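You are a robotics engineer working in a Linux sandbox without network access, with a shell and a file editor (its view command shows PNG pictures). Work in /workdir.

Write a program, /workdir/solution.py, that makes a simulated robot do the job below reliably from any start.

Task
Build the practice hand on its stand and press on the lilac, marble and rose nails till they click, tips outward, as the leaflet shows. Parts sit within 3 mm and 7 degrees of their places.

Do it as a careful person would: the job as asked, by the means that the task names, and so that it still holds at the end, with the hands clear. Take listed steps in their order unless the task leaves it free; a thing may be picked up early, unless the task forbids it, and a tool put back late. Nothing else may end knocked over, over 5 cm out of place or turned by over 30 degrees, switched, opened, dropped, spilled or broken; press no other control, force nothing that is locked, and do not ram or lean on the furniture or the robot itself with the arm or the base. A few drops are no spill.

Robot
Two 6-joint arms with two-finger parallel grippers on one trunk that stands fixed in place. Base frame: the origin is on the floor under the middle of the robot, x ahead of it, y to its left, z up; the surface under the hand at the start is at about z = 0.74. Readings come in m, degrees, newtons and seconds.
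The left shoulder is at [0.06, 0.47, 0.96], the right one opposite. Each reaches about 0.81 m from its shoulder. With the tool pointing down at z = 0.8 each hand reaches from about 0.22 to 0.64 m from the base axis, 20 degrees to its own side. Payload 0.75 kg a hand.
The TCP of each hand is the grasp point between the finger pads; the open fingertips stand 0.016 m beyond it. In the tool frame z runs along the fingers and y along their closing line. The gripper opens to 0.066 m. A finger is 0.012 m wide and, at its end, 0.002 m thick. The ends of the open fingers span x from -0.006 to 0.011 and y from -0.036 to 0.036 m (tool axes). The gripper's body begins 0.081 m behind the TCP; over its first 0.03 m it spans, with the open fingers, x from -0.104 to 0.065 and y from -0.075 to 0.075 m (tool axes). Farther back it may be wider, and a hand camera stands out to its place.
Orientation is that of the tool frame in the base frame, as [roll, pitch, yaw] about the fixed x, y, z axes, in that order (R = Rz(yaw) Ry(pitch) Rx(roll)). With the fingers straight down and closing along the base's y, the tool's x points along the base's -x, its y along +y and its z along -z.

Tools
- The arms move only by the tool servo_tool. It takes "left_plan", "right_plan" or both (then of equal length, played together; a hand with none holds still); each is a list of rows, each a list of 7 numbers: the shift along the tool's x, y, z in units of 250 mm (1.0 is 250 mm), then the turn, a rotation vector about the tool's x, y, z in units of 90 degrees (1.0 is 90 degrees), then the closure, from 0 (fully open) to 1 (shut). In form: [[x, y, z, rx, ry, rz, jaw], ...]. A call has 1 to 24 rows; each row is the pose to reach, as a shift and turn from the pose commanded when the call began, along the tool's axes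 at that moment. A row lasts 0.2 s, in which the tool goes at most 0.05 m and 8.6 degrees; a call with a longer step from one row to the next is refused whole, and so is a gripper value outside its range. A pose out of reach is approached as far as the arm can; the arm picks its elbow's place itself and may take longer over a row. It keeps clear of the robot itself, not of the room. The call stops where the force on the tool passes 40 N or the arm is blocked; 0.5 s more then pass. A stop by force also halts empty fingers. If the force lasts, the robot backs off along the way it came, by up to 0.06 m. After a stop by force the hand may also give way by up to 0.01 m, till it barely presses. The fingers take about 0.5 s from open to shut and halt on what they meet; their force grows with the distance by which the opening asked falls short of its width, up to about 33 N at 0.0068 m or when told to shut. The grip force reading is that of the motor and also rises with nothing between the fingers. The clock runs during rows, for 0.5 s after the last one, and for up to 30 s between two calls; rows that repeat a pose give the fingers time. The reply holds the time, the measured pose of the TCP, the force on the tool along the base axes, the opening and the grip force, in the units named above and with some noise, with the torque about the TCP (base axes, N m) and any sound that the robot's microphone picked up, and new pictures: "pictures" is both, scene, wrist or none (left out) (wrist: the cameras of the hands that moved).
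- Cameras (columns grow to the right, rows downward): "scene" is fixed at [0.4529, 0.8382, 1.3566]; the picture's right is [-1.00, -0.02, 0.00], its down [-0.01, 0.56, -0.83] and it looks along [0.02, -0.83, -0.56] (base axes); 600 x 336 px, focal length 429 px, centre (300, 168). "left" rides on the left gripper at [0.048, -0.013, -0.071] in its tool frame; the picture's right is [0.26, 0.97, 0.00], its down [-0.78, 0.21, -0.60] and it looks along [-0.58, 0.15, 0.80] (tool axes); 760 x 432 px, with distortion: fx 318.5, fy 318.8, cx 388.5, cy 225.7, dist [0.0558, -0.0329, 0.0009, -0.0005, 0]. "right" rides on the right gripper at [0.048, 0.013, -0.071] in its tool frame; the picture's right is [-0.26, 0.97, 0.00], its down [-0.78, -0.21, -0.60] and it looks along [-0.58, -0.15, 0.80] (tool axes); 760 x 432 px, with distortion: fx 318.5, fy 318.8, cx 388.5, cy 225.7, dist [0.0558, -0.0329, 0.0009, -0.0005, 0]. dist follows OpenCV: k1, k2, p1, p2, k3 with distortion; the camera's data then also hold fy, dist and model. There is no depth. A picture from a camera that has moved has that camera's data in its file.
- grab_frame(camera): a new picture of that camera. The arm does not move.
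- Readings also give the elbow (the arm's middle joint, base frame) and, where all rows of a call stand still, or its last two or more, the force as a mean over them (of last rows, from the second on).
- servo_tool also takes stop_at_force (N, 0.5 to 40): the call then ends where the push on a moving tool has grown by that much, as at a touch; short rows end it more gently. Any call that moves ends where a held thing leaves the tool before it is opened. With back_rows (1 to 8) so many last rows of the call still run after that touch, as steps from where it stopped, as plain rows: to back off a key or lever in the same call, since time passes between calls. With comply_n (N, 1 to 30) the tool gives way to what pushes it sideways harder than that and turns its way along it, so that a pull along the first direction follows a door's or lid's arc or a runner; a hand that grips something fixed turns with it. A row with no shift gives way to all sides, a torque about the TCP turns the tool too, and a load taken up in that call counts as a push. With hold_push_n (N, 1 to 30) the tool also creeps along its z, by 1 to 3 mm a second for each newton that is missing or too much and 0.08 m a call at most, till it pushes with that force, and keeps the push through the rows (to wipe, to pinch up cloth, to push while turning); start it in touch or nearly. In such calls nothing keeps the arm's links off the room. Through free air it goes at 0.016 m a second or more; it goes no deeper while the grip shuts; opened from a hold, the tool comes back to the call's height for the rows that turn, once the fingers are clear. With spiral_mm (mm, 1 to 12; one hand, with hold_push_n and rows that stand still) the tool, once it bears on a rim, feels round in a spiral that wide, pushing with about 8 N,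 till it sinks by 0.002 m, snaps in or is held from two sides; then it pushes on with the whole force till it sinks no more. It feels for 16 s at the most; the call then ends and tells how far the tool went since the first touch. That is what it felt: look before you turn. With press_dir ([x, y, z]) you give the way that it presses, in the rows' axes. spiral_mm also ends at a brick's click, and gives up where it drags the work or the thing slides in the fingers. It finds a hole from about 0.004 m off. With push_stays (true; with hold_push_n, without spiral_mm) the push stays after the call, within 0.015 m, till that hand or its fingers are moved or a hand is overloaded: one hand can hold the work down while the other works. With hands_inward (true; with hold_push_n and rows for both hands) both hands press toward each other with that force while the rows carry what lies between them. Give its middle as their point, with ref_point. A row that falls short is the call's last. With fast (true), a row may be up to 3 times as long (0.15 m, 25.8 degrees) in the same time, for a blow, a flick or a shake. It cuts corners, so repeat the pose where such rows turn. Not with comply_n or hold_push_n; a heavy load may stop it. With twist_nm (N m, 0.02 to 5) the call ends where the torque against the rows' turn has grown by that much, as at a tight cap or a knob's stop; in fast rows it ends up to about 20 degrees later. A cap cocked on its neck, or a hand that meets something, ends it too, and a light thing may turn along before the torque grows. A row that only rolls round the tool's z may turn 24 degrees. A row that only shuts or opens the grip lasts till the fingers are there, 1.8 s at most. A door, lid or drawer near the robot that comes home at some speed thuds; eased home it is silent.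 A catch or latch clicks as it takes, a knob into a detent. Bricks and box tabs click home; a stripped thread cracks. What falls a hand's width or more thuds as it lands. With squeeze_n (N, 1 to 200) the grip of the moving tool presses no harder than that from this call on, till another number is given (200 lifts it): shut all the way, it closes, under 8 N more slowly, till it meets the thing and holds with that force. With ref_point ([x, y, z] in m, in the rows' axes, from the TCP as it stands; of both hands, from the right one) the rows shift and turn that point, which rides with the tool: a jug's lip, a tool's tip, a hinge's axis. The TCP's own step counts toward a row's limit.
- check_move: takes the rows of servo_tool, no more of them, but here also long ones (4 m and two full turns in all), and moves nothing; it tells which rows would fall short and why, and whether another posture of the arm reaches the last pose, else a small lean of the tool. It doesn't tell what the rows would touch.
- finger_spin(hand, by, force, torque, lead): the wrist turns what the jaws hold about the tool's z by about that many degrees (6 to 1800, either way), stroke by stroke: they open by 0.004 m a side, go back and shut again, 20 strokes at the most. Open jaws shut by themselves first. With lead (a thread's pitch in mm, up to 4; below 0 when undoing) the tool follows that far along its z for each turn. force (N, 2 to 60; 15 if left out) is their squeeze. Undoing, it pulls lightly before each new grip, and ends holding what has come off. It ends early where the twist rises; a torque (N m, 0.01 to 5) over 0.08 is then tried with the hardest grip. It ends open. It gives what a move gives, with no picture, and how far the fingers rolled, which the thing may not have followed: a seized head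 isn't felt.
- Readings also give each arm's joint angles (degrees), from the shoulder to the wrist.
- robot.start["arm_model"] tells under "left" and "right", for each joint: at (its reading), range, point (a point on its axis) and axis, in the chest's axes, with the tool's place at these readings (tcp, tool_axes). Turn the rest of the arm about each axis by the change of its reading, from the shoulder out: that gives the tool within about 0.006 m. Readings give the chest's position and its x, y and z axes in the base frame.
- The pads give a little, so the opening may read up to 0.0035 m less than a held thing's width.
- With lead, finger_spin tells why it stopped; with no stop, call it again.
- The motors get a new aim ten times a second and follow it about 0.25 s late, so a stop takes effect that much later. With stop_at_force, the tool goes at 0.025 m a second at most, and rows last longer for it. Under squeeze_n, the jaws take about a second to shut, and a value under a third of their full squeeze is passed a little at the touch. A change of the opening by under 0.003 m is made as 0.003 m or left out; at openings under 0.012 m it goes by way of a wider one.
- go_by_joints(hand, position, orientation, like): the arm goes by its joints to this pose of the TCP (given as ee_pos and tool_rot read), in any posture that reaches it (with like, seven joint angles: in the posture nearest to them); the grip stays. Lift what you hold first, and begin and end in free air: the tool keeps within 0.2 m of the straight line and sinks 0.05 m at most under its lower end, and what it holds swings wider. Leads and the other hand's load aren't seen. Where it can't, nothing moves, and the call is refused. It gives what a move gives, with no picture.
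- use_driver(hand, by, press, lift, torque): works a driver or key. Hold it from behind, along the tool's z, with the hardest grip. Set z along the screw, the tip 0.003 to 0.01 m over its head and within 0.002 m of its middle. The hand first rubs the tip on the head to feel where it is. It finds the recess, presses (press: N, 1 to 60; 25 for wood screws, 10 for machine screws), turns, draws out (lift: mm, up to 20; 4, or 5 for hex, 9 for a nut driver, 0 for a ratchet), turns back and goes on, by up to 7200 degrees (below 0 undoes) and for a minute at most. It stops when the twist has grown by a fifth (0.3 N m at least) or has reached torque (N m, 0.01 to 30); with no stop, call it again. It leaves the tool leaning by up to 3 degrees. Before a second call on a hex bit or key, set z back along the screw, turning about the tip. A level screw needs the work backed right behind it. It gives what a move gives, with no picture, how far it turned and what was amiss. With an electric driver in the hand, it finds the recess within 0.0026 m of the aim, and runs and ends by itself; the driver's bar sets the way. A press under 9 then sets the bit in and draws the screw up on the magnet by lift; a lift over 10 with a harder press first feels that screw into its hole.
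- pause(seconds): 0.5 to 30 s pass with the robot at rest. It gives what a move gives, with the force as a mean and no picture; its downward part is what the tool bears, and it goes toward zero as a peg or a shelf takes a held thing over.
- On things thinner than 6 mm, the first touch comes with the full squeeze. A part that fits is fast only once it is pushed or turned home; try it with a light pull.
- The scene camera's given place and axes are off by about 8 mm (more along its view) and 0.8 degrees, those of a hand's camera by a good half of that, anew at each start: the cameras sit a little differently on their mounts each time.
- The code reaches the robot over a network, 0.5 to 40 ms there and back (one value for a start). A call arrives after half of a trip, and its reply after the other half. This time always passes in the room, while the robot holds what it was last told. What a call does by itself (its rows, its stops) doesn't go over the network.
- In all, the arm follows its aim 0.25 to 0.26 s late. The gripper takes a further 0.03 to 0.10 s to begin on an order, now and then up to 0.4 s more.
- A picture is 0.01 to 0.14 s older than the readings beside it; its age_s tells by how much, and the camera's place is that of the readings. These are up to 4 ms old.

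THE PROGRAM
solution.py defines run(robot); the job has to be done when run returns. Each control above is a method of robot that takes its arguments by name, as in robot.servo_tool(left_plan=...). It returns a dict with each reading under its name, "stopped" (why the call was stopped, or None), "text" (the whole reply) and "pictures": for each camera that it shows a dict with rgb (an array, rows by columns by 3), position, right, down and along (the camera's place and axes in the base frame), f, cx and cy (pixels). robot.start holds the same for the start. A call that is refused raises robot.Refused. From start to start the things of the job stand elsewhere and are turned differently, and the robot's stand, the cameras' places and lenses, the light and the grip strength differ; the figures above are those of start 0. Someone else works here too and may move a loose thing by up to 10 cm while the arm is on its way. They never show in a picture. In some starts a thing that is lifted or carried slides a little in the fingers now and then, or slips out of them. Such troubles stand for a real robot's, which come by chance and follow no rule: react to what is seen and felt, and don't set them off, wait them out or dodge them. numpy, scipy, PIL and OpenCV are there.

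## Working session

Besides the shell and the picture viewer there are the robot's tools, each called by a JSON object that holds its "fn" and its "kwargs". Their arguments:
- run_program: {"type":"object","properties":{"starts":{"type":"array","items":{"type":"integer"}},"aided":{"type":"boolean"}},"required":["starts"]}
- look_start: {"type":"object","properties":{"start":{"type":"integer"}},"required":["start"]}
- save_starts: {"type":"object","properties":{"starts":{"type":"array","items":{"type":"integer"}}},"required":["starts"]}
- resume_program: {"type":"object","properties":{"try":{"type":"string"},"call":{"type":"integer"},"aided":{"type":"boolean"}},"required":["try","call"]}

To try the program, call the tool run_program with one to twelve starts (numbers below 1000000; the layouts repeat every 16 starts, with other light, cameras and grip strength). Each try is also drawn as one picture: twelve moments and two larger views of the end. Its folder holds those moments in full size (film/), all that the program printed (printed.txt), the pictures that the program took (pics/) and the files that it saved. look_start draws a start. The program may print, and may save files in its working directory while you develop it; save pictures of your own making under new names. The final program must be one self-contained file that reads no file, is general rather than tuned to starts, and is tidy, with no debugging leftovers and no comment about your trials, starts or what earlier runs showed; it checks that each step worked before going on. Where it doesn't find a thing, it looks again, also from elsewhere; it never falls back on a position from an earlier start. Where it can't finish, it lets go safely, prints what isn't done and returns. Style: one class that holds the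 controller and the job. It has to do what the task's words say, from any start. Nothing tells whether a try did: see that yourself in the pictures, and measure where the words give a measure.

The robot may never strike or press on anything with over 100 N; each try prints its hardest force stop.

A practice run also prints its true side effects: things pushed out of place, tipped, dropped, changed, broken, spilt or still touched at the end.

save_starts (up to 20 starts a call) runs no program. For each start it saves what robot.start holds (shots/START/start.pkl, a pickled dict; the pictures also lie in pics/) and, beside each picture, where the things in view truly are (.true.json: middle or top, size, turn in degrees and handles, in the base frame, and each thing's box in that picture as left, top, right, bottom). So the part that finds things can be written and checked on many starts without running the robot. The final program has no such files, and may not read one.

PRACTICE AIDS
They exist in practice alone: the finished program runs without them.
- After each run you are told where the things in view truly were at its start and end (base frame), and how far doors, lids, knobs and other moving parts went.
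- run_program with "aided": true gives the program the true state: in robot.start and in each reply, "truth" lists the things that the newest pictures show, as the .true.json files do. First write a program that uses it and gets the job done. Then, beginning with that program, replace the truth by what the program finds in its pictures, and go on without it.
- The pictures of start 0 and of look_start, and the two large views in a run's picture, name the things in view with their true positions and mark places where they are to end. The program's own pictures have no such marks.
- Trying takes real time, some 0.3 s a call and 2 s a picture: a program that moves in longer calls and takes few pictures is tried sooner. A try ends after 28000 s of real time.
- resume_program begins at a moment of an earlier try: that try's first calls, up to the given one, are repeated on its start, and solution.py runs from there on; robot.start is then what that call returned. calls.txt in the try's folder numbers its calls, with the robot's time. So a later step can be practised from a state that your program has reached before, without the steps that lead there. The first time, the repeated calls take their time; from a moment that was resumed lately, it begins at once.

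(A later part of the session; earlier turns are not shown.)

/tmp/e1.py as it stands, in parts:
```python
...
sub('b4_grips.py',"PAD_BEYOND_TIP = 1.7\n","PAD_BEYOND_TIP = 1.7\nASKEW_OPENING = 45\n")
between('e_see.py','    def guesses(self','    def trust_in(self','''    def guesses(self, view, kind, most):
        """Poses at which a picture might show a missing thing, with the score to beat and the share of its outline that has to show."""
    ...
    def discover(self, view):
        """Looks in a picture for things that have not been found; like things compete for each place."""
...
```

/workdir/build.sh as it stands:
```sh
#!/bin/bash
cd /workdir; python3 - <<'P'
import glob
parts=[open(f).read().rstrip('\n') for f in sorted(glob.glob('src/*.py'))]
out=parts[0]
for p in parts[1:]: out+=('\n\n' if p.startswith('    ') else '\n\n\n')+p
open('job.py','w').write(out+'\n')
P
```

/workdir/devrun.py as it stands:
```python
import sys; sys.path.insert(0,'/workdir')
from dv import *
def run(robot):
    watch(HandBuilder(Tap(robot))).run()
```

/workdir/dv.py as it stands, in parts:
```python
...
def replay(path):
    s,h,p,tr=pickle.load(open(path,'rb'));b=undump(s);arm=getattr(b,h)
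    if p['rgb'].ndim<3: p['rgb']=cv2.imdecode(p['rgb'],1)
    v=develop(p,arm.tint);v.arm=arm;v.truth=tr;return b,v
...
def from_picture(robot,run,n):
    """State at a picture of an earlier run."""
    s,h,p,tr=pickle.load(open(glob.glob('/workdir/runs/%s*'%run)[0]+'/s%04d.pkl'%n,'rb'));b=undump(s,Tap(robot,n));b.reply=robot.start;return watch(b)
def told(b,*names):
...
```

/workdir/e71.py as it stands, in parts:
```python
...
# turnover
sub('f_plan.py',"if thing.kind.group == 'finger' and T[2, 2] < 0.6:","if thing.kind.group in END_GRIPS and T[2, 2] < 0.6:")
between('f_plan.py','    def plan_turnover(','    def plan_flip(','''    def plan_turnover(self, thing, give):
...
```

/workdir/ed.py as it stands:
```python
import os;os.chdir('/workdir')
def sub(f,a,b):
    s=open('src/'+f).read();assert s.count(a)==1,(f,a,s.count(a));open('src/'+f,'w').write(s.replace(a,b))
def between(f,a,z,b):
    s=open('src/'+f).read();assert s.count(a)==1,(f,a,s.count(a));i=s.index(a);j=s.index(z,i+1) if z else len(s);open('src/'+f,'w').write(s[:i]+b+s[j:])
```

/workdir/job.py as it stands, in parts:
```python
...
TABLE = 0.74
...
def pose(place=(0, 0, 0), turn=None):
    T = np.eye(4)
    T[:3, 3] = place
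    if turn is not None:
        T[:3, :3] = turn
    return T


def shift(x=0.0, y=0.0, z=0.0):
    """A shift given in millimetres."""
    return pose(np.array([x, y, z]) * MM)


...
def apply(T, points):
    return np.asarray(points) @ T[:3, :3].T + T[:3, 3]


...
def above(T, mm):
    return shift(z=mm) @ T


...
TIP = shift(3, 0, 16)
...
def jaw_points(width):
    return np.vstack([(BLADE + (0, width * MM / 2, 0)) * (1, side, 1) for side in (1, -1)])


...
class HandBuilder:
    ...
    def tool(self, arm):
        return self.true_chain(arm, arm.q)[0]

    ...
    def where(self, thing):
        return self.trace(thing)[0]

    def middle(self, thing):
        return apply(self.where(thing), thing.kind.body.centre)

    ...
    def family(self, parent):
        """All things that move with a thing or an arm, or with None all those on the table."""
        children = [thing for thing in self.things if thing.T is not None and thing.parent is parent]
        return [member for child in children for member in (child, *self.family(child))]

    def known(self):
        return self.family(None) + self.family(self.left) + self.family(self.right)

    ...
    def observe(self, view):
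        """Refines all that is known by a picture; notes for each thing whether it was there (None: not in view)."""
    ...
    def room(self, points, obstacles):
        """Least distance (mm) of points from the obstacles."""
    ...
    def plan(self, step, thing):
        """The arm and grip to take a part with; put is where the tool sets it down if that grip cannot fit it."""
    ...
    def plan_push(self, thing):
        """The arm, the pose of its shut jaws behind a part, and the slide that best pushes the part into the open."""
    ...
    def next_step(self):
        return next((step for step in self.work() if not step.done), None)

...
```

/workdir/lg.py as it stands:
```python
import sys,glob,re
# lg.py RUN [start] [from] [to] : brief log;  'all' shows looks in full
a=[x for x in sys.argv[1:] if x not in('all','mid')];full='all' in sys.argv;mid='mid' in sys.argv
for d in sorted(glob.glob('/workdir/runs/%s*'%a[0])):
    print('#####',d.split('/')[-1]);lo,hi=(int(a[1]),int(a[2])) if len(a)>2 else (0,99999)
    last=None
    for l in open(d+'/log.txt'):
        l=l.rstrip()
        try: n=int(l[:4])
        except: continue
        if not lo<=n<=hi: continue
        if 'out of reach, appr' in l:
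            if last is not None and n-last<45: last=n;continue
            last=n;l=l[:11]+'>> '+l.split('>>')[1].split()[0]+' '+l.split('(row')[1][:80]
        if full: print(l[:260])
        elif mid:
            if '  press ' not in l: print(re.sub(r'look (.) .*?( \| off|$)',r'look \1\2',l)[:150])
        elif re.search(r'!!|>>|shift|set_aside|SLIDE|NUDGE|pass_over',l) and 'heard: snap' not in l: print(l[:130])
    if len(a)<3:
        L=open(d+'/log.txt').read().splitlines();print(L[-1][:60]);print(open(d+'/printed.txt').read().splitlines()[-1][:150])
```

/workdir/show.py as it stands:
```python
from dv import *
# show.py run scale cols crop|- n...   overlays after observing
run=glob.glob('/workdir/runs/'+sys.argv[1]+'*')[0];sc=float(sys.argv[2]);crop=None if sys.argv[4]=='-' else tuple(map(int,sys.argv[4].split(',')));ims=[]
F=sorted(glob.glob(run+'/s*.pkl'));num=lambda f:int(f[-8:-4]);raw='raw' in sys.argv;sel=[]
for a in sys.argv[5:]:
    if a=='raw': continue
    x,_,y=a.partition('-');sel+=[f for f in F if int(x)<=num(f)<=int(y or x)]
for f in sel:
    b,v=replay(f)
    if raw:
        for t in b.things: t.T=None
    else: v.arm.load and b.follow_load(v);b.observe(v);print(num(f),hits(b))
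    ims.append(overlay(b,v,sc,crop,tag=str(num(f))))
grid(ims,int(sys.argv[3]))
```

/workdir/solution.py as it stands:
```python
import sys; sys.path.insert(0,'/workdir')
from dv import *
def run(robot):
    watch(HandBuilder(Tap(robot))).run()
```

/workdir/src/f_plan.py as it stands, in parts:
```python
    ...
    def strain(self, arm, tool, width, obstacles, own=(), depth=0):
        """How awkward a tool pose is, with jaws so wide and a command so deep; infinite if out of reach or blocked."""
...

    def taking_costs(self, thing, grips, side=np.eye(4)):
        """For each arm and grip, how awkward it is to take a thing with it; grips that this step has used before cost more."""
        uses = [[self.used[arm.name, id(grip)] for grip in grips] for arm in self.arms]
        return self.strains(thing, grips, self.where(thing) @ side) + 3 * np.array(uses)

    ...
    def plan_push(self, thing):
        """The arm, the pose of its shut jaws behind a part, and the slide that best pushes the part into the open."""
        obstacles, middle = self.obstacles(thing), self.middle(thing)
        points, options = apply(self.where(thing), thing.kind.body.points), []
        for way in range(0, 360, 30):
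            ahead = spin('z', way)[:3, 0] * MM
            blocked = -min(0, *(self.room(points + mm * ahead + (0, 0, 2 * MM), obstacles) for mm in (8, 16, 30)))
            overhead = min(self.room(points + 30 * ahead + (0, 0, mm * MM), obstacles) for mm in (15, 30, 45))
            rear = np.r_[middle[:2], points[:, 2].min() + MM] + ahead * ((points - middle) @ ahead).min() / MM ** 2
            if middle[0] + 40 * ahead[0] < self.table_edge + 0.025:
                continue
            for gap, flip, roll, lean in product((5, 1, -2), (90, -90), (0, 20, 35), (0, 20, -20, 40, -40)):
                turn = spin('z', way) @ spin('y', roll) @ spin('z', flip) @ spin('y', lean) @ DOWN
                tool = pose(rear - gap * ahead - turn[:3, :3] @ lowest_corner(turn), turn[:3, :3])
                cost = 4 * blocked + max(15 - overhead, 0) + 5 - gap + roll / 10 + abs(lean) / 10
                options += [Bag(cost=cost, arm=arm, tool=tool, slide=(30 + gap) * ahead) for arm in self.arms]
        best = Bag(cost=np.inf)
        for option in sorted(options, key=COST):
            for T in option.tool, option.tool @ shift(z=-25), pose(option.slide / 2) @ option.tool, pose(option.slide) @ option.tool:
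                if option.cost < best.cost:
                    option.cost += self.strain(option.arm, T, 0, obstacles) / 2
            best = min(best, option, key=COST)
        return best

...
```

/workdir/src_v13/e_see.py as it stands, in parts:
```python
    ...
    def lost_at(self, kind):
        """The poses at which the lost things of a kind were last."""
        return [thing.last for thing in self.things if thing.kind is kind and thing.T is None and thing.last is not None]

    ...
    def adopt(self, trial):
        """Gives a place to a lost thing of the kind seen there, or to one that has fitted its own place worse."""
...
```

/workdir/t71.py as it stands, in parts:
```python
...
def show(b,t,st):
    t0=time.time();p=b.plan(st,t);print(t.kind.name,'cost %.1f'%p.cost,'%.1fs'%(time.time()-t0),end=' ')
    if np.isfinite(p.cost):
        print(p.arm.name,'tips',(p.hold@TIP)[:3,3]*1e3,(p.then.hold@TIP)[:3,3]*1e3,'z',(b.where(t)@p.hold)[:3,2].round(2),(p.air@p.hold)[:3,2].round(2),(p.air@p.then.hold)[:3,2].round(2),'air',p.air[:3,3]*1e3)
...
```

```bash
cd /workdir && python3 - <<'E'
import re
s=open('/tmp/e1.py').read()
s=s[:s.index("between('e_see.py'")]
s+='''
sub('e_see.py',"""                    stray = group == 'nail' and self.lost_at(trial.kind) and trial.score > 0.6
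                    if trial.shown > (0.4 if len(members) == 1 else 0.65 if stray else 0.9):
                        self.adopt(trial)
""","""                    if trial.shown > (0.4 if len(members) == 1 else self.share_to_show(trial)):
                        self.adopt(trial)

    def share_to_show(self, trial):
        \\"\\"\\"How much of its outline has to show to tell a thing from like ones: less if it is lost, least where it was last.\\"\\"\\"
        away = [norm(apply(T, trial.kind.body.centre) - trial.middle) for T in self.lost_at(trial.kind)]
        if trial.score < 0.6 or not away:
            return 0.9
        return 0.4 if min(away) < 0.008 else 0.65 if trial.kind.group == 'nail' else 0.9
""")
'''
exec(s)
E
./build.sh; python3 lg.py 092_start163 | grep -v look | tail -60 | cut -c1-170
```

```text
##### 092_start163
  29  109s shift [0. 0. 0.]
  73  195s shift [0. 0. 0.]
 482 1195s   !! in grasp the marble nail is not where it was
 514 1255s   !! in grasp the jaws did not close on the marble nail as they should
 548 1327s   !! in grasp the jaws did not close on the marble nail as they should
 579 1395s   !! in grasp the jaws did not close on the marble nail as they should
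 604 1471s   !! in grasp the marble nail is not where it was
Not done: middle finger, index finger, ring finger, little finger, thumb, ring nail, index nail, little nail, thumb nail
```

```bash
cd /workdir && python3 lg.py 092_start163 470 610 mid | cut -c1-150 | head -50; ls runs/092_start163/s04[6-9]*.pkl runs/092_start163/s05*.pkl runs/092_start163/s06[0-4]*.pkl | tr '\n' ' ' | sed 's/runs.092_start163.//g'
```

```text
##### 092_start163
 472 1174s   look r
 475 1182s grasp marble nail left cost 8 lean 6 at [287.7 -35.6 739.6]
 480 1191s   look l
 482 1195s   look l
 482 1195s   !! in grasp the marble nail is not where it was
 482 1195s recover
 483 1196s review
 485 1200s   look l
 485 1200s == ring nail failures 1
 487 1203s   look l
 489 1206s   look l
 492 1212s   look l
 494 1218s grasp marble nail right cost 40 lean 8 at [350.4  31.2 739.4] relay
 499 1228s   look r
 501 1230s   look r
 505 1238s   look r
 514 1255s   !! in grasp the jaws did not close on the marble nail as they should
 514 1255s recover
 515 1256s review
 519 1265s   look l
 519 1265s == ring nail failures 2
 521 1270s   look l
 523 1275s   look l
 525 1279s   look l
 528 1284s   look l
 530 1292s grasp marble nail left cost 21 lean 8 at [348.7  30.8 740.6]
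 532 1296s   look l
 534 1298s   look l
 538 1306s   look l
 548 1327s   !! in grasp the jaws did not close on the marble nail as they should
 548 1327s recover
 549 1329s review
 552 1337s   look l
 552 1337s == ring nail failures 3
 554 1342s   look l
 556 1345s   look l
 558 1348s   look l
 561 1354s   look l
 563 1362s grasp marble nail left cost 30 lean 8 at [352.7  33.4 739.3]
 566 1368s   look l
 568 1370s   look l
 572 1379s   look l
 579 1395s   !! in grasp the jaws did not close on the marble nail as they should
 579 1395s recover
 580 1397s review
 583 1404s   look l
 583 1404s == ring nail failures 4
 585 1410s   look l
 587 1415s   look l
s0465.pkl s0467.pkl s0469.pkl s0472.pkl s0475.pkl s0480.pkl s0482.pkl s0485.pkl s0487.pkl s0489.pkl s0492.pkl s0494.pkl s0499.pkl s0501.pkl s0505.pkl s0519.pkl s0521.pkl s0523.pkl s0525.pkl s0528.pkl s0530.pkl s0532.pkl s0534.pkl s0538.pkl s0552.pkl s0554.pkl s0556.pkl s0558.pkl s0561.pkl s0563.pkl s0566.pkl s0568.pkl s0572.pkl s0583.pkl s0585.pkl s0587.pkl s0589.pkl s0591.pkl s0594.pkl s0596.pkl s0598.pkl s0600.pkl s0604.pkl s0609.pkl s0611.pkl s0613.pkl s0615.pkl s0617.pkl s0620.pkl s0624.pkl s0626.pkl s0634.pkl s0636.pkl s0638.pkl s0646.pkl s0648.pkl 
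```

```bash
cd /workdir && cat > t3.py <<'E'
from dv import *
for n in map(int,sys.argv[2:]):
    b,v=replay(glob.glob('runs/'+sys.argv[1]+'*')[0]+'/s%04d.pkl'%n);b.observe(v);b.discover(v);st=b.next_step()
    for t in b.known():
        if t.kind is st.kind and t.parent is None:
            t0=time.time();p=b.plan(st,t);print(n,st.name,b.middle(t)*1e3,'cost %.1f'%p.cost,p.arm.name if np.isfinite(p.cost) else '','%.1fs'%(time.time()-t0))
            if np.isinf(p.cost):
                t0=time.time();q=b.plan_push(t);print('  push',q.cost,q.slide*1e3 if np.isfinite(q.cost) else '',q.tool[:3,2]*57,'%.1fs'%(time.time()-t0))
                work=[(x.kind.body,b.where(x)) for x in b.family(b.stand)]
                print('  room',[round(b.room(apply(T,jaw_points(0)),work),1) for T in (q.tool@shift(z=-30),q.tool@shift(z=-15),q.tool,pose(q.slide/2)@q.tool,pose(q.slide)@q.tool,pose(q.slide)@q.tool@shift(z=-20))])
E
python3 t3.py 092_start163 475 494 530 563; python3 show.py 092_start163 1 2 - 494 505
```

```text
475 ring nail [287.6 -35.7 742.2] cost 7.5 left 1.2s
494 ring nail [349.4  31.4 742.7] cost inf  2.0s
  push 2.129159200453079 [-35.   0.   0.] [ 19.5  -0.  -53.6] 0.4s
  room [np.float64(7.6), np.float64(4.7), np.float64(1.9), np.float64(3.1), np.float64(9.5), np.float64(17.0)]
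530 ring nail [349.3  31.  742.6] cost inf  2.5s
  push 2.0692978602651593 [-35.   0.   0.] [ 19.5  -0.  -53.6] 0.6s
  room [np.float64(10.5), np.float64(7.6), np.float64(4.6), np.float64(5.9), np.float64(12.6), np.float64(20.1)]
563 ring nail [351.5  33.3 742.6] cost inf  1.9s
  push 2.329974369135103 [-35.   0.   0.] [ 19.5  -0.  -53.6] 0.3s
  room [np.float64(7.2), np.float64(4.4), np.float64(1.3), np.float64(2.5), np.float64(8.6), np.float64(16.1)]
494 stan:0.76/0.2 crad:0.61/0.4 palm:0.63/0.5 long:0.79/0.4 marb:0.86/0.9 medi:0.67/0.6 thum:0.64/0.6 marb:0.61/1.0
505 crad:0.58/0.4 long:0.56/0.2 marb:0.66/0.8 medi:0.66/0.6 medi:0.77/0.1 marb:0.72/1.0
```

View /workdir/v/a.png

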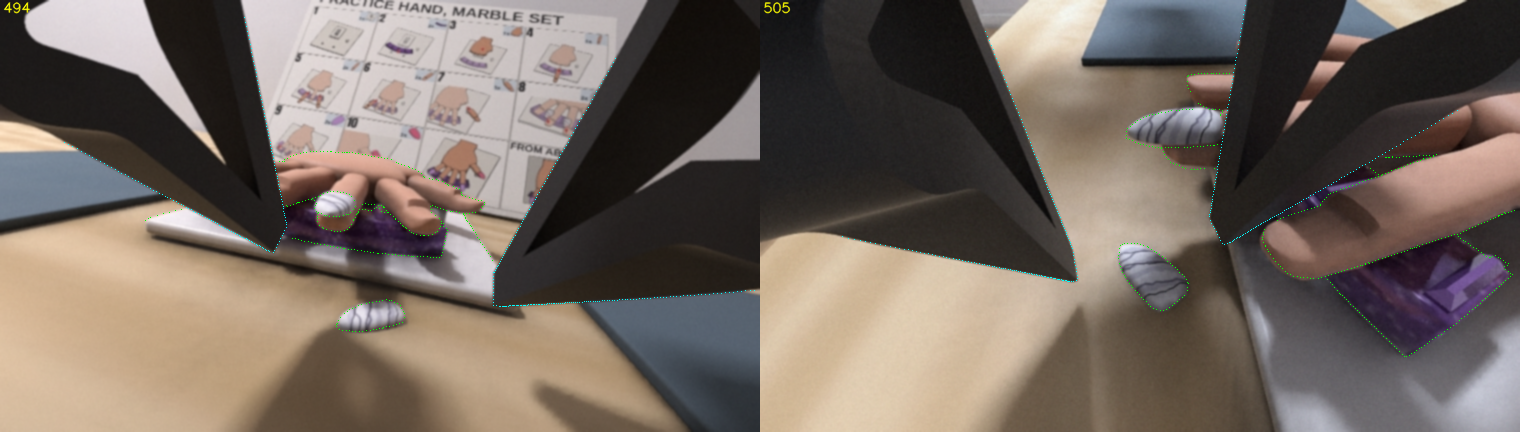

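```bash
cd /workdir && python3 - <<'E'
from ed import *
between('f_plan.py','    def hazard(self','    def taking_costs','''    def work_room(self, thing, tools, width):
        """Least distance (mm) of jaws so wide from the other parts on the stand, a touch on which could lever the palm off."""
        parts = [part for part in self.family(self.stand) if part is not thing and self.stand.T is not None]
        return self.room(np.vstack([apply(tool, jaw_points(width)) for tool in tools]), [(part.kind.body, self.where(part)) for part in parts])

    def hazard(self, thing, tool, width):
        """What it costs that the jaws pass the work on their way down to a part that lies lower."""
        if apply(tool, TIP[:3, 3])[2] > TABLE + 0.027:
            return 0
        room = self.work_room(thing, [above(tool, mm) for mm in (0, 8, 16, 28)], width)
        return np.inf if room < (3 if thing.kind.group == 'nail' else -1.5) else (max(8 - room, 0) / 1.5) ** 2

''')
sub('f_plan.py','''            for T in option.tool, option.tool @ shift(z=-25), pose(option.slide / 2) @ option.tool, pose(option.slide) @ option.tool:
                if option.cost < best.cost:
                    option.cost += self.strain(option.arm, T, 0, obstacles) / 2
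''','''            for T in option.tool, option.tool @ shift(z=-25), pose(option.slide / 2) @ option.tool, pose(option.slide) @ option.tool:
                if option.cost < best.cost:
                    option.cost += self.strain(option.arm, T, 0, obstacles) / 2 + (max(8 - self.work_room(thing, [T], 0), 0) / 2) ** 2
''')
E
./build.sh; python3 t3.py 092_start163 494 530 563; python3 lg.py 092_start188 | cut -c1-140; python3 lg.py 092_start150 | cut -c1-140;python3 lg.py 092_start149 | cut -c1-140
```

```text
494 ring nail [349.4  31.4 742.7] cost inf  1.7s
  push 9.262001742400468 [-35.   0.   0.] [ 30.7  19.5 -43.9] 3.3s
  room [np.float64(15.3), np.float64(10.5), np.float64(6.1), np.float64(8.0), np.float64(51.5), 100.0]
530 ring nail [349.3  31.  742.6] cost inf  1.9s
  push 5.062575252846609 [-35.   0.   0.] [ 32.7  -0.  -46.7] 1.4s
  room [np.float64(10.9), np.float64(8.2), np.float64(5.6), np.float64(8.2), np.float64(18.8), 100.0]
563 ring nail [351.5  33.3 742.6] cost inf  1.9s
  push 9.501493457978864 [-35.   0.   0.] [ 30.7  19.5 -43.9] 3.2s
  room [np.float64(14.9), np.float64(9.8), np.float64(5.6), np.float64(7.3), np.float64(16.1), 100.0]
##### 092_start188
  30   95s shift [-150.  -35.    0.]
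 118  248s shift [-15. -10.   0.]
 494 1190s   !! in press the right hand was stopped
 578 1366s    >> stopped in row 3 (right hand): the force on the tool passed its limit at 40 N (the readings are from after the st
 578 1366s   !! in press the right hand was stopped
 625 1476s   !! in press_on the ring nail did not click
 851 1948s   !! in press_on the right hand finds nothing to press on
 864 1975s   !! in grasp the lilac nail is not where it was
 894 2041s   !! in fetch the lilac nail could not be gripped as it lay
 983 2194s    >> stopped in row 20 (right hand): the held thing left the tool; the commanded pose is now the measured one
 983 2194s   !! in put_down the lilac nail slipped out
1109 2415s    >> stopped in row 3 (right hand): the held thing left the tool; the commanded pose is now the measured one
1161 2498s   !! in fetch the lilac nail does not come to lie as it should
1190 2551s   !! in grasp the jaws did not close on the lilac nail as they should
1361 2837s   !! in install the thumb nail does not sit in its place
1392 2906s   !! in fetch the rose nail could not be gripped as it lay
1423 2982s   !! in fetch the rose nail could not be gripped as it lay
1450 3057s   !! in grasp out of reach
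1528 3216s    >> stopped in row 5 (left hand): the held thing left the tool; the commanded pose is now the measured one
1528 3216s   !! in put_down the rose nail slipped out
1712 3607s     thumb nail [ 0.2 -0.5  0.8 -0.2  0.7 -1.2]
The hand is built and all five nails have clicked.
##### 092_start150
  30   92s shift [-30.  20.   0.]
 102  218s shift [0. 0. 0.]
 467 1028s   !! in press_on the middle nail did not click
 493 1082s   !! in press_on the middle nail lies askew
 781 1614s   !! in install the little nail does not sit in its place
 960 1903s   !! in fetch the lilac nail does not come to lie as it should
1030 2043s   !! in press_on the left hand finds nothing to press on
1135 2241s   !! in press the left hand was stopped
1266 2484s     thumb nail [ 0.4 -0.2  0.8 -1.4 -0.3  0.8]
The hand is built and all five nails have clicked.
##### 092_start149
  43  136s shift [0. 0. 0.]
  98  245s shift [0. 0. 0.]
 455 1073s >> right  16: the arm would meet the robot's body; short by 0.013 m and 0.0 degrees)
 471 1083s   !! in grasp the right hand does not get to its place
 888 1903s     thumb nail [ 0.6 -0.   0.7 -0.3  0.6  2. ]
The hand is built and all five nails have clicked.
```

```bash
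cd /workdir && cp devrun.py solution.py && rm -rf runs/088* runs/089* runs/090* runs/091*/pics && df -h /workdir | tail -1
```

```text
/dev/vda        252G  4.6G   77G   6% /
```

{"fn": "run_program", "kwargs": {"starts": [172,204,220,150,163,164,165,167,168,169,170,171], "aided": true}}

```text
start 172: the program ran to its end; ended at 1690 s after 811 calls; force stops 0; side effects: none; picture: runs/093_start172/film.png
truly, at the start (base frame, m): hand stand middle [0.522, 0.018, 0.759], turned 86.0 degrees; purple cradle bar middle [0.352, 0.161, 0.756], turned 8.0 degrees; practice palm middle [0.508, 0.237, 0.758], turned -86.0 degrees; long practice finger middle [0.411, -0.179, 0.754], turned -1.0 degrees; practice thumb middle [0.541, -0.145, 0.755], turned -123.0 degrees; medium practice finger middle [0.487, -0.22, 0.754], turned -90.0 degrees; short practice finger middle [0.495, -0.26, 0.754], turned -90.0 degrees; medium practice finger middle [0.442, -0.357, 0.748], turned 71.0 degrees; marble nail middle [0.372, -0.14, 0.76], turned -90.0 degrees; lilac nail middle [0.372, -0.18, 0.76], turned -90.0 degrees; rose nail middle [0.372, -0.22, 0.76], turned -90.0 degrees; marble nail middle [0.372, -0.26, 0.76], turned -90.0 degrees; finger board middle [0.445, -0.22, 0.749], turned -90.0 degrees; palm board middle [0.441, 0.219, 0.743], turned -87.0 degrees
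truly, at the end (base frame, m): hand stand middle [0.369, -0.023, 0.759], turned 88.0 degrees; purple cradle bar middle [0.435, -0.036, 0.76], turned 88.0 degrees; practice palm middle [0.342, -0.027, 0.776], turned 88.0 degrees; long practice finger middle [0.44, -0.022, 0.775], turned 94.0 degrees; practice thumb middle [0.374, 0.029, 0.775], turned 141.0 degrees; medium practice finger middle [0.429, 0.006, 0.775], turned 107.0 degrees; short practice finger middle [0.418, -0.073, 0.775], turned 67.0 degrees; medium practice finger middle [0.434, -0.05, 0.775], turned 80.0 degrees; marble nail middle [0.475, -0.057, 0.78], turned 80.0 degrees; lilac nail middle [0.449, -0.087, 0.781], turned 68.0 degrees; rose nail middle [0.394, 0.055, 0.78], turned 142.0 degrees; marble nail middle [0.487, -0.018, 0.78], turned 96.0 degrees; lilac nail middle [0.469, 0.018, 0.78], turned 106.0 degrees; palm board middle [0.441, 0.219, 0.743], turned -87.0 degrees; finger board middle [0.445, -0.221, 0.749], turned -90.0 degrees
cradle bar: the cradle bar slipped out
cradle bar: the cradle bar slipped out
The hand is built and all five nails have clicked.

start 204: the program ran to its end; ended at 1519 s after 716 calls; force stops 0; side effects: none; picture: runs/093_start204/film.png
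truly, at the start (base frame, m): hand stand middle [0.522, 0.018, 0.759], turned 86.0 degrees; purple cradle bar middle [0.352, 0.161, 0.756], turned 8.0 degrees; practice palm middle [0.508, 0.237, 0.758], turned -86.0 degrees; long practice finger middle [0.411, -0.179, 0.754], turned -1.0 degrees; practice thumb middle [0.541, -0.145, 0.755], turned -123.0 degrees; medium practice finger middle [0.487, -0.22, 0.754], turned -90.0 degrees; short practice finger middle [0.495, -0.26, 0.754], turned -90.0 degrees; medium practice finger middle [0.442, -0.357, 0.748], turned 71.0 degrees; marble nail middle [0.372, -0.14, 0.76], turned -90.0 degrees; lilac nail middle [0.372, -0.18, 0.76], turned -90.0 degrees; rose nail middle [0.372, -0.22, 0.76], turned -90.0 degrees; marble nail middle [0.372, -0.26, 0.76], turned -90.0 degrees; lilac nail middle [0.372, -0.3, 0.76], turned -90.0 degrees; finger board middle [0.445, -0.22, 0.749], turned -90.0 degrees; palm board middle [0.441, 0.219, 0.743], turned -87.0 degrees
truly, at the end (base frame, m): hand stand middle [0.384, -0.021, 0.759], turned 89.0 degrees; purple cradle bar middle [0.45, -0.031, 0.76], turned 90.0 degrees; practice palm middle [0.357, -0.025, 0.776], turned 89.0 degrees; long practice finger middle [0.454, -0.017, 0.775], turned 97.0 degrees; practice thumb middle [0.388, 0.032, 0.775], turned 140.0 degrees; medium practice finger middle [0.443, 0.012, 0.775], turned 112.0 degrees; short practice finger middle [0.435, -0.071, 0.775], turned 68.0 degrees; medium practice finger middle [0.449, -0.046, 0.775], turned 82.0 degrees; marble nail middle [0.49, -0.051, 0.78], turned 83.0 degrees; lilac nail middle [0.467, -0.083, 0.781], turned 70.0 degrees; rose nail middle [0.41, 0.057, 0.78], turned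 140.0 degrees; marble nail middle [0.501, -0.011, 0.78], turned 97.0 degrees; lilac nail middle [0.482, 0.028, 0.78], turned 111.0 degrees; palm board middle [0.441, 0.219, 0.743], turned -87.0 degrees; finger board middle [0.445, -0.22, 0.749], turned -90.0 degrees
The hand is built and all five nails have clicked.

start 220: the program ran to its end; ended at 1580 s after 743 calls; force stops 0; side effects: none; picture: runs/093_start220/film.png
truly, at the start (base frame, m): hand stand middle [0.522, 0.018, 0.759], turned 86.0 degrees; purple cradle bar middle [0.352, 0.161, 0.756], turned 8.0 degrees; practice palm middle [0.508, 0.237, 0.758], turned -86.0 degrees; long practice finger middle [0.411, -0.179, 0.754], turned -1.0 degrees; practice thumb middle [0.541, -0.145, 0.755], turned -123.0 degrees; medium practice finger middle [0.487, -0.22, 0.754], turned -90.0 degrees; short practice finger middle [0.495, -0.26, 0.754], turned -90.0 degrees; medium practice finger middle [0.442, -0.357, 0.748], turned 71.0 degrees; marble nail middle [0.372, -0.14, 0.76], turned -90.0 degrees; lilac nail middle [0.372, -0.18, 0.76], turned -90.0 degrees; rose nail middle [0.372, -0.22, 0.76], turned -90.0 degrees; marble nail middle [0.372, -0.26, 0.76], turned -90.0 degrees; lilac nail middle [0.372, -0.3, 0.76], turned -90.0 degrees; finger board middle [0.445, -0.22, 0.749], turned -90.0 degrees; palm board middle [0.441, 0.219, 0.743], turned -87.0 degrees
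truly, at the end (base frame, m): hand stand middle [0.38, -0.009, 0.759], turned 88.0 degrees; purple cradle bar middle [0.446, -0.021, 0.76], turned 88.0 degrees; practice palm middle [0.353, -0.013, 0.776], turned 88.0 degrees; long practice finger middle [0.451, -0.007, 0.775], turned 95.0 degrees; practice thumb middle [0.384, 0.043, 0.775], turned 141.0 degrees; medium practice finger middle [0.44, 0.02, 0.775], turned 109.0 degrees; short practice finger middle [0.431, -0.06, 0.775], turned 67.0 degrees; medium practice finger middle [0.445, -0.036, 0.775], turned 80.0 degrees; marble nail middle [0.486, -0.044, 0.78], turned 80.0 degrees; lilac nail middle [0.463, -0.074, 0.781], turned 67.0 degrees; rose nail middle [0.405, 0.069, 0.78], turned 140.0 degrees; marble nail middle [0.497, -0.003, 0.78], turned 97.0 degrees; lilac nail middle [0.48, 0.034, 0.78], turned 107.0 degrees; palm board middle [0.441, 0.219, 0.743], turned -87.0 degrees; finger board middle [0.445, -0.22, 0.749], turned -90.0 degrees
The hand is built and all five nails have clicked.

start 150: the program ran to its end; ended at 1816 s after 901 calls; force stops 0; side effects: none; picture: runs/093_start150/film.png
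truly, at the start (base frame, m): hand stand middle [0.487, 0.005, 0.759], turned -88.0 degrees; purple cradle bar middle [0.325, 0.189, 0.755], turned 63.0 degrees; practice palm middle [0.485, 0.228, 0.758], turned 16.0 degrees; long practice finger middle [0.482, -0.14, 0.754], turned -90.0 degrees; practice thumb middle [0.496, -0.18, 0.755], turned -90.0 degrees; medium practice finger middle [0.487, -0.22, 0.754], turned -90.0 degrees; short practice finger middle [0.495, -0.26, 0.754], turned -90.0 degrees; medium practice finger middle [0.457, -0.32, 0.754], turned -88.0 degrees; marble nail middle [0.372, -0.14, 0.76], turned -90.0 degrees; lilac nail middle [0.372, -0.18, 0.76], turned -90.0 degrees; rose nail middle [0.372, -0.22, 0.76], turned -90.0 degrees; marble nail middle [0.372, -0.26, 0.76], turned -90.0 degrees; lilac nail middle [0.372, -0.3, 0.76], turned -90.0 degrees; finger board middle [0.445, -0.22, 0.749], turned -90.0 degrees; palm board middle [0.449, 0.219, 0.743], turned -90.0 degrees
truly, at the end (base frame, m): hand stand middle [0.46, 0.03, 0.759], turned -87.0 degrees; purple cradle bar middle [0.394, 0.036, 0.76], turned -87.0 degrees; practice palm middle [0.487, 0.035, 0.776], turned -86.0 degrees; long practice finger middle [0.389, 0.021, 0.775], turned -82.0 degrees; practice thumb middle [0.461, -0.023, 0.775], turned -34.0 degrees; medium practice finger middle [0.403, -0.005, 0.775], turned -68.0 degrees; short practice finger middle [0.406, 0.075, 0.775], turned -108.0 degrees; medium practice finger middle [0.394, 0.05, 0.775], turned -95.0 degrees; marble nail middle [0.343, 0.015, 0.78], turned -83.0 degrees; lilac nail middle [0.364, -0.021, 0.78], turned -70.0 degrees; rose nail middle [0.443, -0.05, 0.78], turned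 -34.0 degrees; marble nail middle [0.352, 0.054, 0.78], turned -94.0 degrees; lilac nail middle [0.374, 0.086, 0.781], turned -107.0 degrees; palm board middle [0.449, 0.219, 0.743], turned -90.0 degrees; finger board middle [0.445, -0.22, 0.749], turned -90.0 degrees
little nail: the jaws did not close on the lilac nail as they should
little nail: the lilac nail slipped out
little nail: the lilac nail is not where it was
The hand is built and all five nails have clicked.

start 163: the program ran to its end; ended at 1762 s after 840 calls; force stops 0; side effects: none; picture: runs/093_start163/film.png
truly, at the start (base frame, m): hand stand middle [0.476, 0.068, 0.759], turned -87.0 degrees; purple cradle bar middle [0.286, 0.204, 0.754], turned 105.0 degrees; practice palm middle [0.493, 0.277, 0.758], turned -16.0 degrees; long practice finger middle [0.432, -0.09, 0.754], turned -90.0 degrees; practice thumb middle [0.446, -0.13, 0.755], turned -90.0 degrees; medium practice finger middle [0.437, -0.17, 0.754], turned -90.0 degrees; short practice finger middle [0.449, -0.211, 0.754], turned 77.0 degrees; medium practice finger middle [0.433, -0.299, 0.749], turned -53.0 degrees; marble nail middle [0.322, -0.09, 0.76], turned -90.0 degrees; lilac nail middle [0.322, -0.13, 0.76], turned -90.0 degrees; rose nail middle [0.322, -0.17, 0.76], turned -90.0 degrees; marble nail middle [0.322, -0.21, 0.76], turned -90.0 degrees; lilac nail middle [0.322, -0.25, 0.76], turned -90.0 degrees; finger board middle [0.395, -0.17, 0.749], turned -90.0 degrees; palm board middle [0.41, 0.275, 0.743], turned -90.0 degrees; leaflet middle [0.708, 0.04, 0.873], turned -91.0 degrees
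truly, at the end (base frame, m): hand stand middle [0.477, 0.068, 0.759], turned -87.0 degrees; purple cradle bar middle [0.41, 0.075, 0.76], turned -87.0 degrees; practice palm middle [0.504, 0.074, 0.776], turned -86.0 degrees; long practice finger middle [0.407, 0.06, 0.775], turned -80.0 degrees; practice thumb middle [0.478, 0.016, 0.775], turned -34.0 degrees; medium practice finger middle [0.421, 0.034, 0.775], turned -66.0 degrees; short practice finger middle [0.423, 0.113, 0.775], turned -108.0 degrees; medium practice finger middle [0.41, 0.089, 0.775], turned -95.0 degrees; marble nail middle [0.36, 0.052, 0.78], turned -80.0 degrees; lilac nail middle [0.382, 0.017, 0.78], turned -68.0 degrees; rose nail middle [0.46, -0.011, 0.78], turned -35.0 degrees; marble nail middle [0.368, 0.092, 0.78], turned -94.0 degrees; lilac nail middle [0.391, 0.124, 0.781], turned -106.0 degrees; palm board middle [0.41, 0.275, 0.743], turned -90.0 degrees; finger board middle [0.395, -0.17, 0.749], turned -90.0 degrees
The hand is built and all five nails have clicked.

start 164: the program ran to its end; ended at 1831 s after 916 calls; force stops 0; side effects: none; picture: runs/093_start164/film.png
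truly, at the start (base frame, m): hand stand middle [0.533, 0.052, 0.759], turned -87.0 degrees; purple cradle bar middle [0.383, 0.266, 0.754], turned 125.0 degrees; practice palm middle [0.591, 0.284, 0.758], turned 144.0 degrees; long practice finger middle [0.501, -0.07, 0.754], turned -90.0 degrees; practice thumb middle [0.546, -0.13, 0.755], turned -90.0 degrees; medium practice finger middle [0.627, -0.169, 0.749], turned 83.0 degrees; short practice finger middle [0.545, -0.21, 0.754], turned -90.0 degrees; medium practice finger middle [0.54, -0.302, 0.748], turned -118.0 degrees; marble nail middle [0.422, -0.09, 0.76], turned -90.0 degrees; lilac nail middle [0.422, -0.13, 0.76], turned -90.0 degrees; rose nail middle [0.422, -0.17, 0.76], turned -90.0 degrees; marble nail middle [0.422, -0.21, 0.76], turned -90.0 degrees; lilac nail middle [0.422, -0.25, 0.76], turned -90.0 degrees; finger board middle [0.495, -0.17, 0.749], turned -90.0 degrees; palm board middle [0.511, 0.281, 0.743], turned -87.0 degrees
truly, at the end (base frame, m): hand stand middle [0.504, 0.101, 0.759], turned -88.0 degrees; purple cradle bar middle [0.437, 0.109, 0.76], turned -88.0 degrees; practice palm middle [0.53, 0.107, 0.776], turned -88.0 degrees; long practice finger middle [0.434, 0.094, 0.775], turned -80.0 degrees; practice thumb middle [0.502, 0.049, 0.775], turned -36.0 degrees; medium practice finger middle [0.436, 0.124, 0.775], turned -96.0 degrees; short practice finger middle [0.45, 0.149, 0.775], turned -109.0 degrees; medium practice finger middle [0.446, 0.067, 0.775], turned -66.0 degrees; marble nail middle [0.387, 0.086, 0.78], turned -80.0 degrees; lilac nail middle [0.407, 0.05, 0.78], turned -66.0 degrees; rose nail middle [0.482, 0.022, 0.78], turned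 -35.0 degrees; marble nail middle [0.395, 0.128, 0.78], turned -96.0 degrees; lilac nail middle [0.418, 0.16, 0.781], turned -107.0 degrees; palm board middle [0.511, 0.281, 0.743], turned -87.0 degrees; finger board middle [0.495, -0.17, 0.749], turned -90.0 degrees
middle finger: the middle finger did not go in
The hand is built and all five nails have clicked.

start 165: the program ran to its end; ended at 1616 s after 776 calls; force stops 0; side effects: none; picture: runs/093_start165/film.png
truly, at the start (base frame, m): hand stand middle [0.472, 0.053, 0.759], turned -84.0 degrees; purple cradle bar middle [0.317, 0.277, 0.756], turned -96.0 degrees; practice palm middle [0.453, 0.287, 0.758], turned 58.0 degrees; long practice finger middle [0.398, -0.089, 0.754], turned -88.0 degrees; practice thumb middle [0.532, -0.146, 0.749], turned 133.0 degrees; medium practice finger middle [0.437, -0.17, 0.754], turned -90.0 degrees; short practice finger middle [0.445, -0.21, 0.754], turned -90.0 degrees; medium practice finger middle [0.396, -0.266, 0.754], turned -113.0 degrees; marble nail middle [0.322, -0.09, 0.76], turned -90.0 degrees; lilac nail middle [0.322, -0.13, 0.76], turned -90.0 degrees; rose nail middle [0.322, -0.17, 0.76], turned -90.0 degrees; lilac nail middle [0.322, -0.25, 0.76], turned -90.0 degrees; finger board middle [0.395, -0.17, 0.749], turned -90.0 degrees; palm board middle [0.394, 0.268, 0.743], turned -96.0 degrees; leaflet middle [0.748, 0.085, 0.873], turned -105.0 degrees
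truly, at the end (base frame, m): hand stand middle [0.472, 0.054, 0.759], turned -84.0 degrees; purple cradle bar middle [0.405, 0.058, 0.76], turned -85.0 degrees; practice palm middle [0.498, 0.061, 0.776], turned -85.0 degrees; long practice finger middle [0.403, 0.043, 0.775], turned -78.0 degrees; practice thumb middle [0.473, 0.001, 0.775], turned -33.0 degrees; medium practice finger middle [0.404, 0.073, 0.775], turned -94.0 degrees; short practice finger middle [0.417, 0.098, 0.775], turned -106.0 degrees; medium practice finger middle [0.417, 0.018, 0.775], turned -64.0 degrees; marble nail middle [0.357, 0.033, 0.78], turned -79.0 degrees; lilac nail middle [0.379, -0.001, 0.78], turned -66.0 degrees; rose nail middle [0.455, -0.026, 0.78], turned -33.0 degrees; marble nail middle [0.363, 0.076, 0.78], turned -96.0 degrees; lilac nail middle [0.385, 0.108, 0.781], turned -105.0 degrees; palm board middle [0.394, 0.268, 0.743], turned -96.0 degrees; finger board middle [0.401, -0.172, 0.749], turned -89.0 degrees
The hand is built and all five nails have clicked.

start 167: the program ran to its end; ended at 1920 s after 881 calls; force stops 0; side effects: none; picture: runs/093_start167/film.png
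truly, at the start (base frame, m): hand stand middle [0.456, 0.076, 0.759], turned -84.0 degrees; purple cradle bar middle [0.347, 0.28, 0.756], turned -87.0 degrees; practice palm middle [0.491, 0.284, 0.758], turned -37.0 degrees; long practice finger middle [0.364, -0.12, 0.754], turned 173.0 degrees; practice thumb middle [0.499, -0.067, 0.754], turned 107.0 degrees; medium practice finger middle [0.437, -0.17, 0.754], turned -90.0 degrees; short practice finger middle [0.445, -0.21, 0.754], turned -90.0 degrees; medium practice finger middle [0.434, -0.31, 0.75], turned -162.0 degrees; marble nail middle [0.322, -0.09, 0.76], turned -90.0 degrees; lilac nail middle [0.322, -0.13, 0.76], turned -90.0 degrees; rose nail middle [0.322, -0.17, 0.76], turned -90.0 degrees; marble nail middle [0.322, -0.21, 0.76], turned -90.0 degrees; lilac nail middle [0.322, -0.25, 0.76], turned -90.0 degrees; finger board middle [0.395, -0.17, 0.749], turned -90.0 degrees; palm board middle [0.425, 0.283, 0.743], turned -87.0 degrees; leaflet middle [0.748, 0.166, 0.873], turned -80.0 degrees
truly, at the end (base frame, m): hand stand middle [0.455, 0.077, 0.759], turned -85.0 degrees; purple cradle bar middle [0.389, 0.081, 0.76], turned -86.0 degrees; practice palm middle [0.482, 0.084, 0.776], turned -84.0 degrees; long practice finger middle [0.386, 0.065, 0.775], turned -77.0 degrees; practice thumb middle [0.457, 0.024, 0.775], turned -33.0 degrees; medium practice finger middle [0.389, 0.095, 0.775], turned -92.0 degrees; short practice finger middle [0.4, 0.12, 0.775], turned -104.0 degrees; medium practice finger middle [0.401, 0.04, 0.775], turned -64.0 degrees; marble nail middle [0.34, 0.054, 0.78], turned -77.0 degrees; lilac nail middle [0.363, 0.021, 0.78], turned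 -64.0 degrees; rose nail middle [0.439, -0.004, 0.78], turned -32.0 degrees; marble nail middle [0.347, 0.096, 0.78], turned -93.0 degrees; lilac nail middle [0.367, 0.128, 0.781], turned -104.0 degrees; palm board middle [0.425, 0.283, 0.743], turned -87.0 degrees; finger board middle [0.395, -0.17, 0.749], turned -90.0 degrees
cradle bar: the cradle bar is not where it was
palm: the palm slipped out
The hand is built and all five nails have clicked.

start 168: the program ran to its end; ended at 1810 s after 877 calls; force stops 0; side effects: none; picture: runs/093_start168/film.png
truly, at the start (base frame, m): hand stand middle [0.479, 0.049, 0.759], turned -87.0 degrees; purple cradle bar middle [0.317, 0.262, 0.756], turned 88.0 degrees; practice palm middle [0.465, 0.234, 0.758], turned 90.0 degrees; long practice finger middle [0.535, -0.164, 0.748], turned -146.0 degrees; practice thumb middle [0.446, -0.13, 0.755], turned -90.0 degrees; medium practice finger middle [0.437, -0.17, 0.754], turned -90.0 degrees; short practice finger middle [0.445, -0.21, 0.754], turned -90.0 degrees; medium practice finger middle [0.412, -0.292, 0.752], turned 49.0 degrees; marble nail middle [0.322, -0.09, 0.76], turned -90.0 degrees; lilac nail middle [0.322, -0.13, 0.76], turned -90.0 degrees; rose nail middle [0.322, -0.17, 0.76], turned -90.0 degrees; marble nail middle [0.322, -0.21, 0.76], turned -90.0 degrees; lilac nail middle [0.322, -0.25, 0.76], turned -90.0 degrees; finger board middle [0.395, -0.17, 0.749], turned -90.0 degrees; palm board middle [0.427, 0.248, 0.743], turned -89.0 degrees; leaflet middle [0.728, 0.132, 0.873], turned -87.0 degrees
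truly, at the end (base frame, m): hand stand middle [0.479, 0.05, 0.759], turned -87.0 degrees; purple cradle bar middle [0.413, 0.056, 0.76], turned -87.0 degrees; practice palm middle [0.506, 0.056, 0.776], turned -86.0 degrees; long practice finger middle [0.408, 0.041, 0.775], turned -80.0 degrees; practice thumb middle [0.478, -0.003, 0.775], turned -36.0 degrees; medium practice finger middle [0.413, 0.07, 0.775], turned -94.0 degrees; short practice finger middle [0.424, 0.097, 0.775], turned -110.0 degrees; medium practice finger middle [0.421, 0.015, 0.775], turned -67.0 degrees; marble nail middle [0.362, 0.032, 0.78], turned -80.0 degrees; lilac nail middle [0.383, -0.002, 0.78], turned -68.0 degrees; rose nail middle [0.459, -0.03, 0.78], turned -36.0 degrees; marble nail middle [0.371, 0.073, 0.78], turned -93.0 degrees; lilac nail middle [0.392, 0.108, 0.781], turned -110.0 degrees; palm board middle [0.427, 0.248, 0.743], turned -89.0 degrees; finger board middle [0.395, -0.17, 0.749], turned -90.0 degrees
ring nail: the right hand does not get to its place
ring nail: the right hand does not get to its place
The hand is built and all five nails have clicked.

start 169: the program ran to its end; ended at 1595 s after 776 calls; force stops 0; side effects: none; picture: runs/093_start169/film.png
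truly, at the start (base frame, m): hand stand middle [0.499, 0.011, 0.759], turned -82.0 degrees; purple cradle bar middle [0.334, 0.222, 0.756], turned -131.0 degrees; practice palm middle [0.502, 0.222, 0.758], turned 3.0 degrees; long practice finger middle [0.482, -0.14, 0.754], turned -90.0 degrees; practice thumb middle [0.496, -0.18, 0.755], turned -90.0 degrees; medium practice finger middle [0.58, -0.246, 0.748], turned 31.0 degrees; short practice finger middle [0.495, -0.26, 0.754], turned -90.0 degrees; medium practice finger middle [0.487, -0.3, 0.754], turned -90.0 degrees; marble nail middle [0.372, -0.14, 0.76], turned -90.0 degrees; lilac nail middle [0.372, -0.18, 0.76], turned -90.0 degrees; rose nail middle [0.372, -0.22, 0.76], turned -90.0 degrees; marble nail middle [0.372, -0.26, 0.76], turned -90.0 degrees; lilac nail middle [0.372, -0.3, 0.76], turned -90.0 degrees; finger board middle [0.445, -0.22, 0.749], turned -90.0 degrees; palm board middle [0.425, 0.225, 0.743], turned -97.0 degrees
truly, at the end (base frame, m): hand stand middle [0.459, 0.034, 0.759], turned -81.0 degrees; purple cradle bar middle [0.392, 0.034, 0.76], turned -81.0 degrees; practice palm middle [0.485, 0.043, 0.776], turned -81.0 degrees; long practice finger middle [0.389, 0.018, 0.775], turned -75.0 degrees; practice thumb middle [0.464, -0.019, 0.775], turned -29.0 degrees; medium practice finger middle [0.39, 0.048, 0.775], turned -88.0 degrees; short practice finger middle [0.4, 0.074, 0.775], turned -101.0 degrees; medium practice finger middle [0.407, -0.006, 0.775], turned -60.0 degrees; marble nail middle [0.344, 0.006, 0.78], turned -75.0 degrees; lilac nail middle [0.37, -0.027, 0.78], turned -62.0 degrees; rose nail middle [0.448, -0.048, 0.78], turned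 -31.0 degrees; marble nail middle [0.348, 0.046, 0.78], turned -89.0 degrees; lilac nail middle [0.366, 0.081, 0.781], turned -99.0 degrees; palm board middle [0.424, 0.227, 0.743], turned -96.0 degrees; finger board middle [0.445, -0.22, 0.749], turned -90.0 degrees
The hand is built and all five nails have clicked.

start 170: the program ran to its end; ended at 1622 s after 785 calls; force stops 0; side effects: none; picture: runs/093_start170/film.png
truly, at the start (base frame, m): hand stand middle [0.443, 0.072, 0.759], turned -90.0 degrees; purple cradle bar middle [0.283, 0.195, 0.754], turned 81.0 degrees; practice palm middle [0.467, 0.245, 0.758], turned 2.0 degrees; long practice finger middle [0.409, -0.076, 0.754], turned -110.0 degrees; practice thumb middle [0.446, -0.13, 0.755], turned -90.0 degrees; medium practice finger middle [0.44, -0.172, 0.754], turned 93.0 degrees; short practice finger middle [0.445, -0.21, 0.754], turned -90.0 degrees; medium practice finger middle [0.437, -0.25, 0.754], turned -90.0 degrees; marble nail middle [0.322, -0.09, 0.76], turned -90.0 degrees; lilac nail middle [0.322, -0.13, 0.76], turned -90.0 degrees; rose nail middle [0.322, -0.17, 0.76], turned -90.0 degrees; marble nail middle [0.322, -0.21, 0.76], turned -90.0 degrees; lilac nail middle [0.322, -0.25, 0.76], turned -90.0 degrees; finger board middle [0.395, -0.17, 0.749], turned -90.0 degrees; palm board middle [0.41, 0.275, 0.743], turned -90.0 degrees
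truly, at the end (base frame, m): hand stand middle [0.444, 0.072, 0.759], turned -90.0 degrees; purple cradle bar middle [0.377, 0.081, 0.76], turned -90.0 degrees; practice palm middle [0.471, 0.076, 0.776], turned -90.0 degrees; long practice finger middle [0.373, 0.067, 0.775], turned -83.0 degrees; practice thumb middle [0.441, 0.019, 0.775], turned -37.0 degrees; medium practice finger middle [0.385, 0.039, 0.775], turned -68.0 degrees; short practice finger middle [0.392, 0.12, 0.775], turned -110.0 degrees; medium practice finger middle [0.378, 0.096, 0.775], turned -97.0 degrees; marble nail middle [0.327, 0.062, 0.78], turned -84.0 degrees; lilac nail middle [0.346, 0.024, 0.78], turned -68.0 degrees; rose nail middle [0.421, -0.008, 0.78], turned -39.0 degrees; marble nail middle [0.336, 0.101, 0.78], turned -96.0 degrees; lilac nail middle [0.36, 0.132, 0.781], turned -111.0 degrees; palm board middle [0.41, 0.275, 0.743], turned -90.0 degrees; finger board middle [0.395, -0.17, 0.749], turned -90.0 degrees
thumb: the thumb is not where it was
The hand is built and all five nails have clicked.

start 171: the program ran to its end; ended at 1686 s after 826 calls; force stops 0; side effects: none; picture: runs/093_start171/film.png
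truly, at the start (base frame, m): hand stand middle [0.519, 0.012, 0.759], turned -95.0 degrees; purple cradle bar middle [0.327, 0.221, 0.756], turned 72.0 degrees; practice palm middle [0.487, 0.257, 0.758], turned 125.0 degrees; long practice finger middle [0.583, -0.231, 0.748], turned -30.0 degrees; practice thumb middle [0.473, -0.125, 0.755], turned -72.0 degrees; medium practice finger middle [0.487, -0.22, 0.754], turned -90.0 degrees; short practice finger middle [0.495, -0.26, 0.754], turned -90.0 degrees; medium practice finger middle [0.461, -0.34, 0.751], turned -125.0 degrees; marble nail middle [0.372, -0.14, 0.76], turned -90.0 degrees; lilac nail middle [0.372, -0.18, 0.76], turned -90.0 degrees; rose nail middle [0.372, -0.22, 0.76], turned -90.0 degrees; marble nail middle [0.372, -0.26, 0.76], turned -90.0 degrees; lilac nail middle [0.372, -0.3, 0.76], turned -90.0 degrees; finger board middle [0.445, -0.22, 0.749], turned -90.0 degrees; palm board middle [0.413, 0.238, 0.743], turned -81.0 degrees
truly, at the end (base frame, m): hand stand middle [0.463, 0.039, 0.759], turned -95.0 degrees; purple cradle bar middle [0.398, 0.054, 0.76], turned -95.0 degrees; practice palm middle [0.491, 0.041, 0.776], turned -95.0 degrees; long practice finger middle [0.392, 0.041, 0.775], turned -89.0 degrees; practice thumb middle [0.457, -0.013, 0.775], turned -42.0 degrees; medium practice finger middle [0.403, 0.013, 0.775], turned -74.0 degrees; short practice finger middle [0.416, 0.092, 0.775], turned -117.0 degrees; medium practice finger middle [0.401, 0.068, 0.775], turned -102.0 degrees; marble nail middle [0.346, 0.04, 0.78], turned -87.0 degrees; lilac nail middle [0.363, 0.001, 0.78], turned -74.0 degrees; rose nail middle [0.435, -0.037, 0.78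], turned -42.0 degrees; marble nail middle [0.36, 0.077, 0.78], turned -101.0 degrees; lilac nail middle [0.386, 0.107, 0.781], turned -113.0 degrees; palm board middle [0.413, 0.238, 0.743], turned -81.0 degrees; finger board middle [0.445, -0.22, 0.749], turned -90.0 degrees
The hand is built and all five nails have clicked.
```

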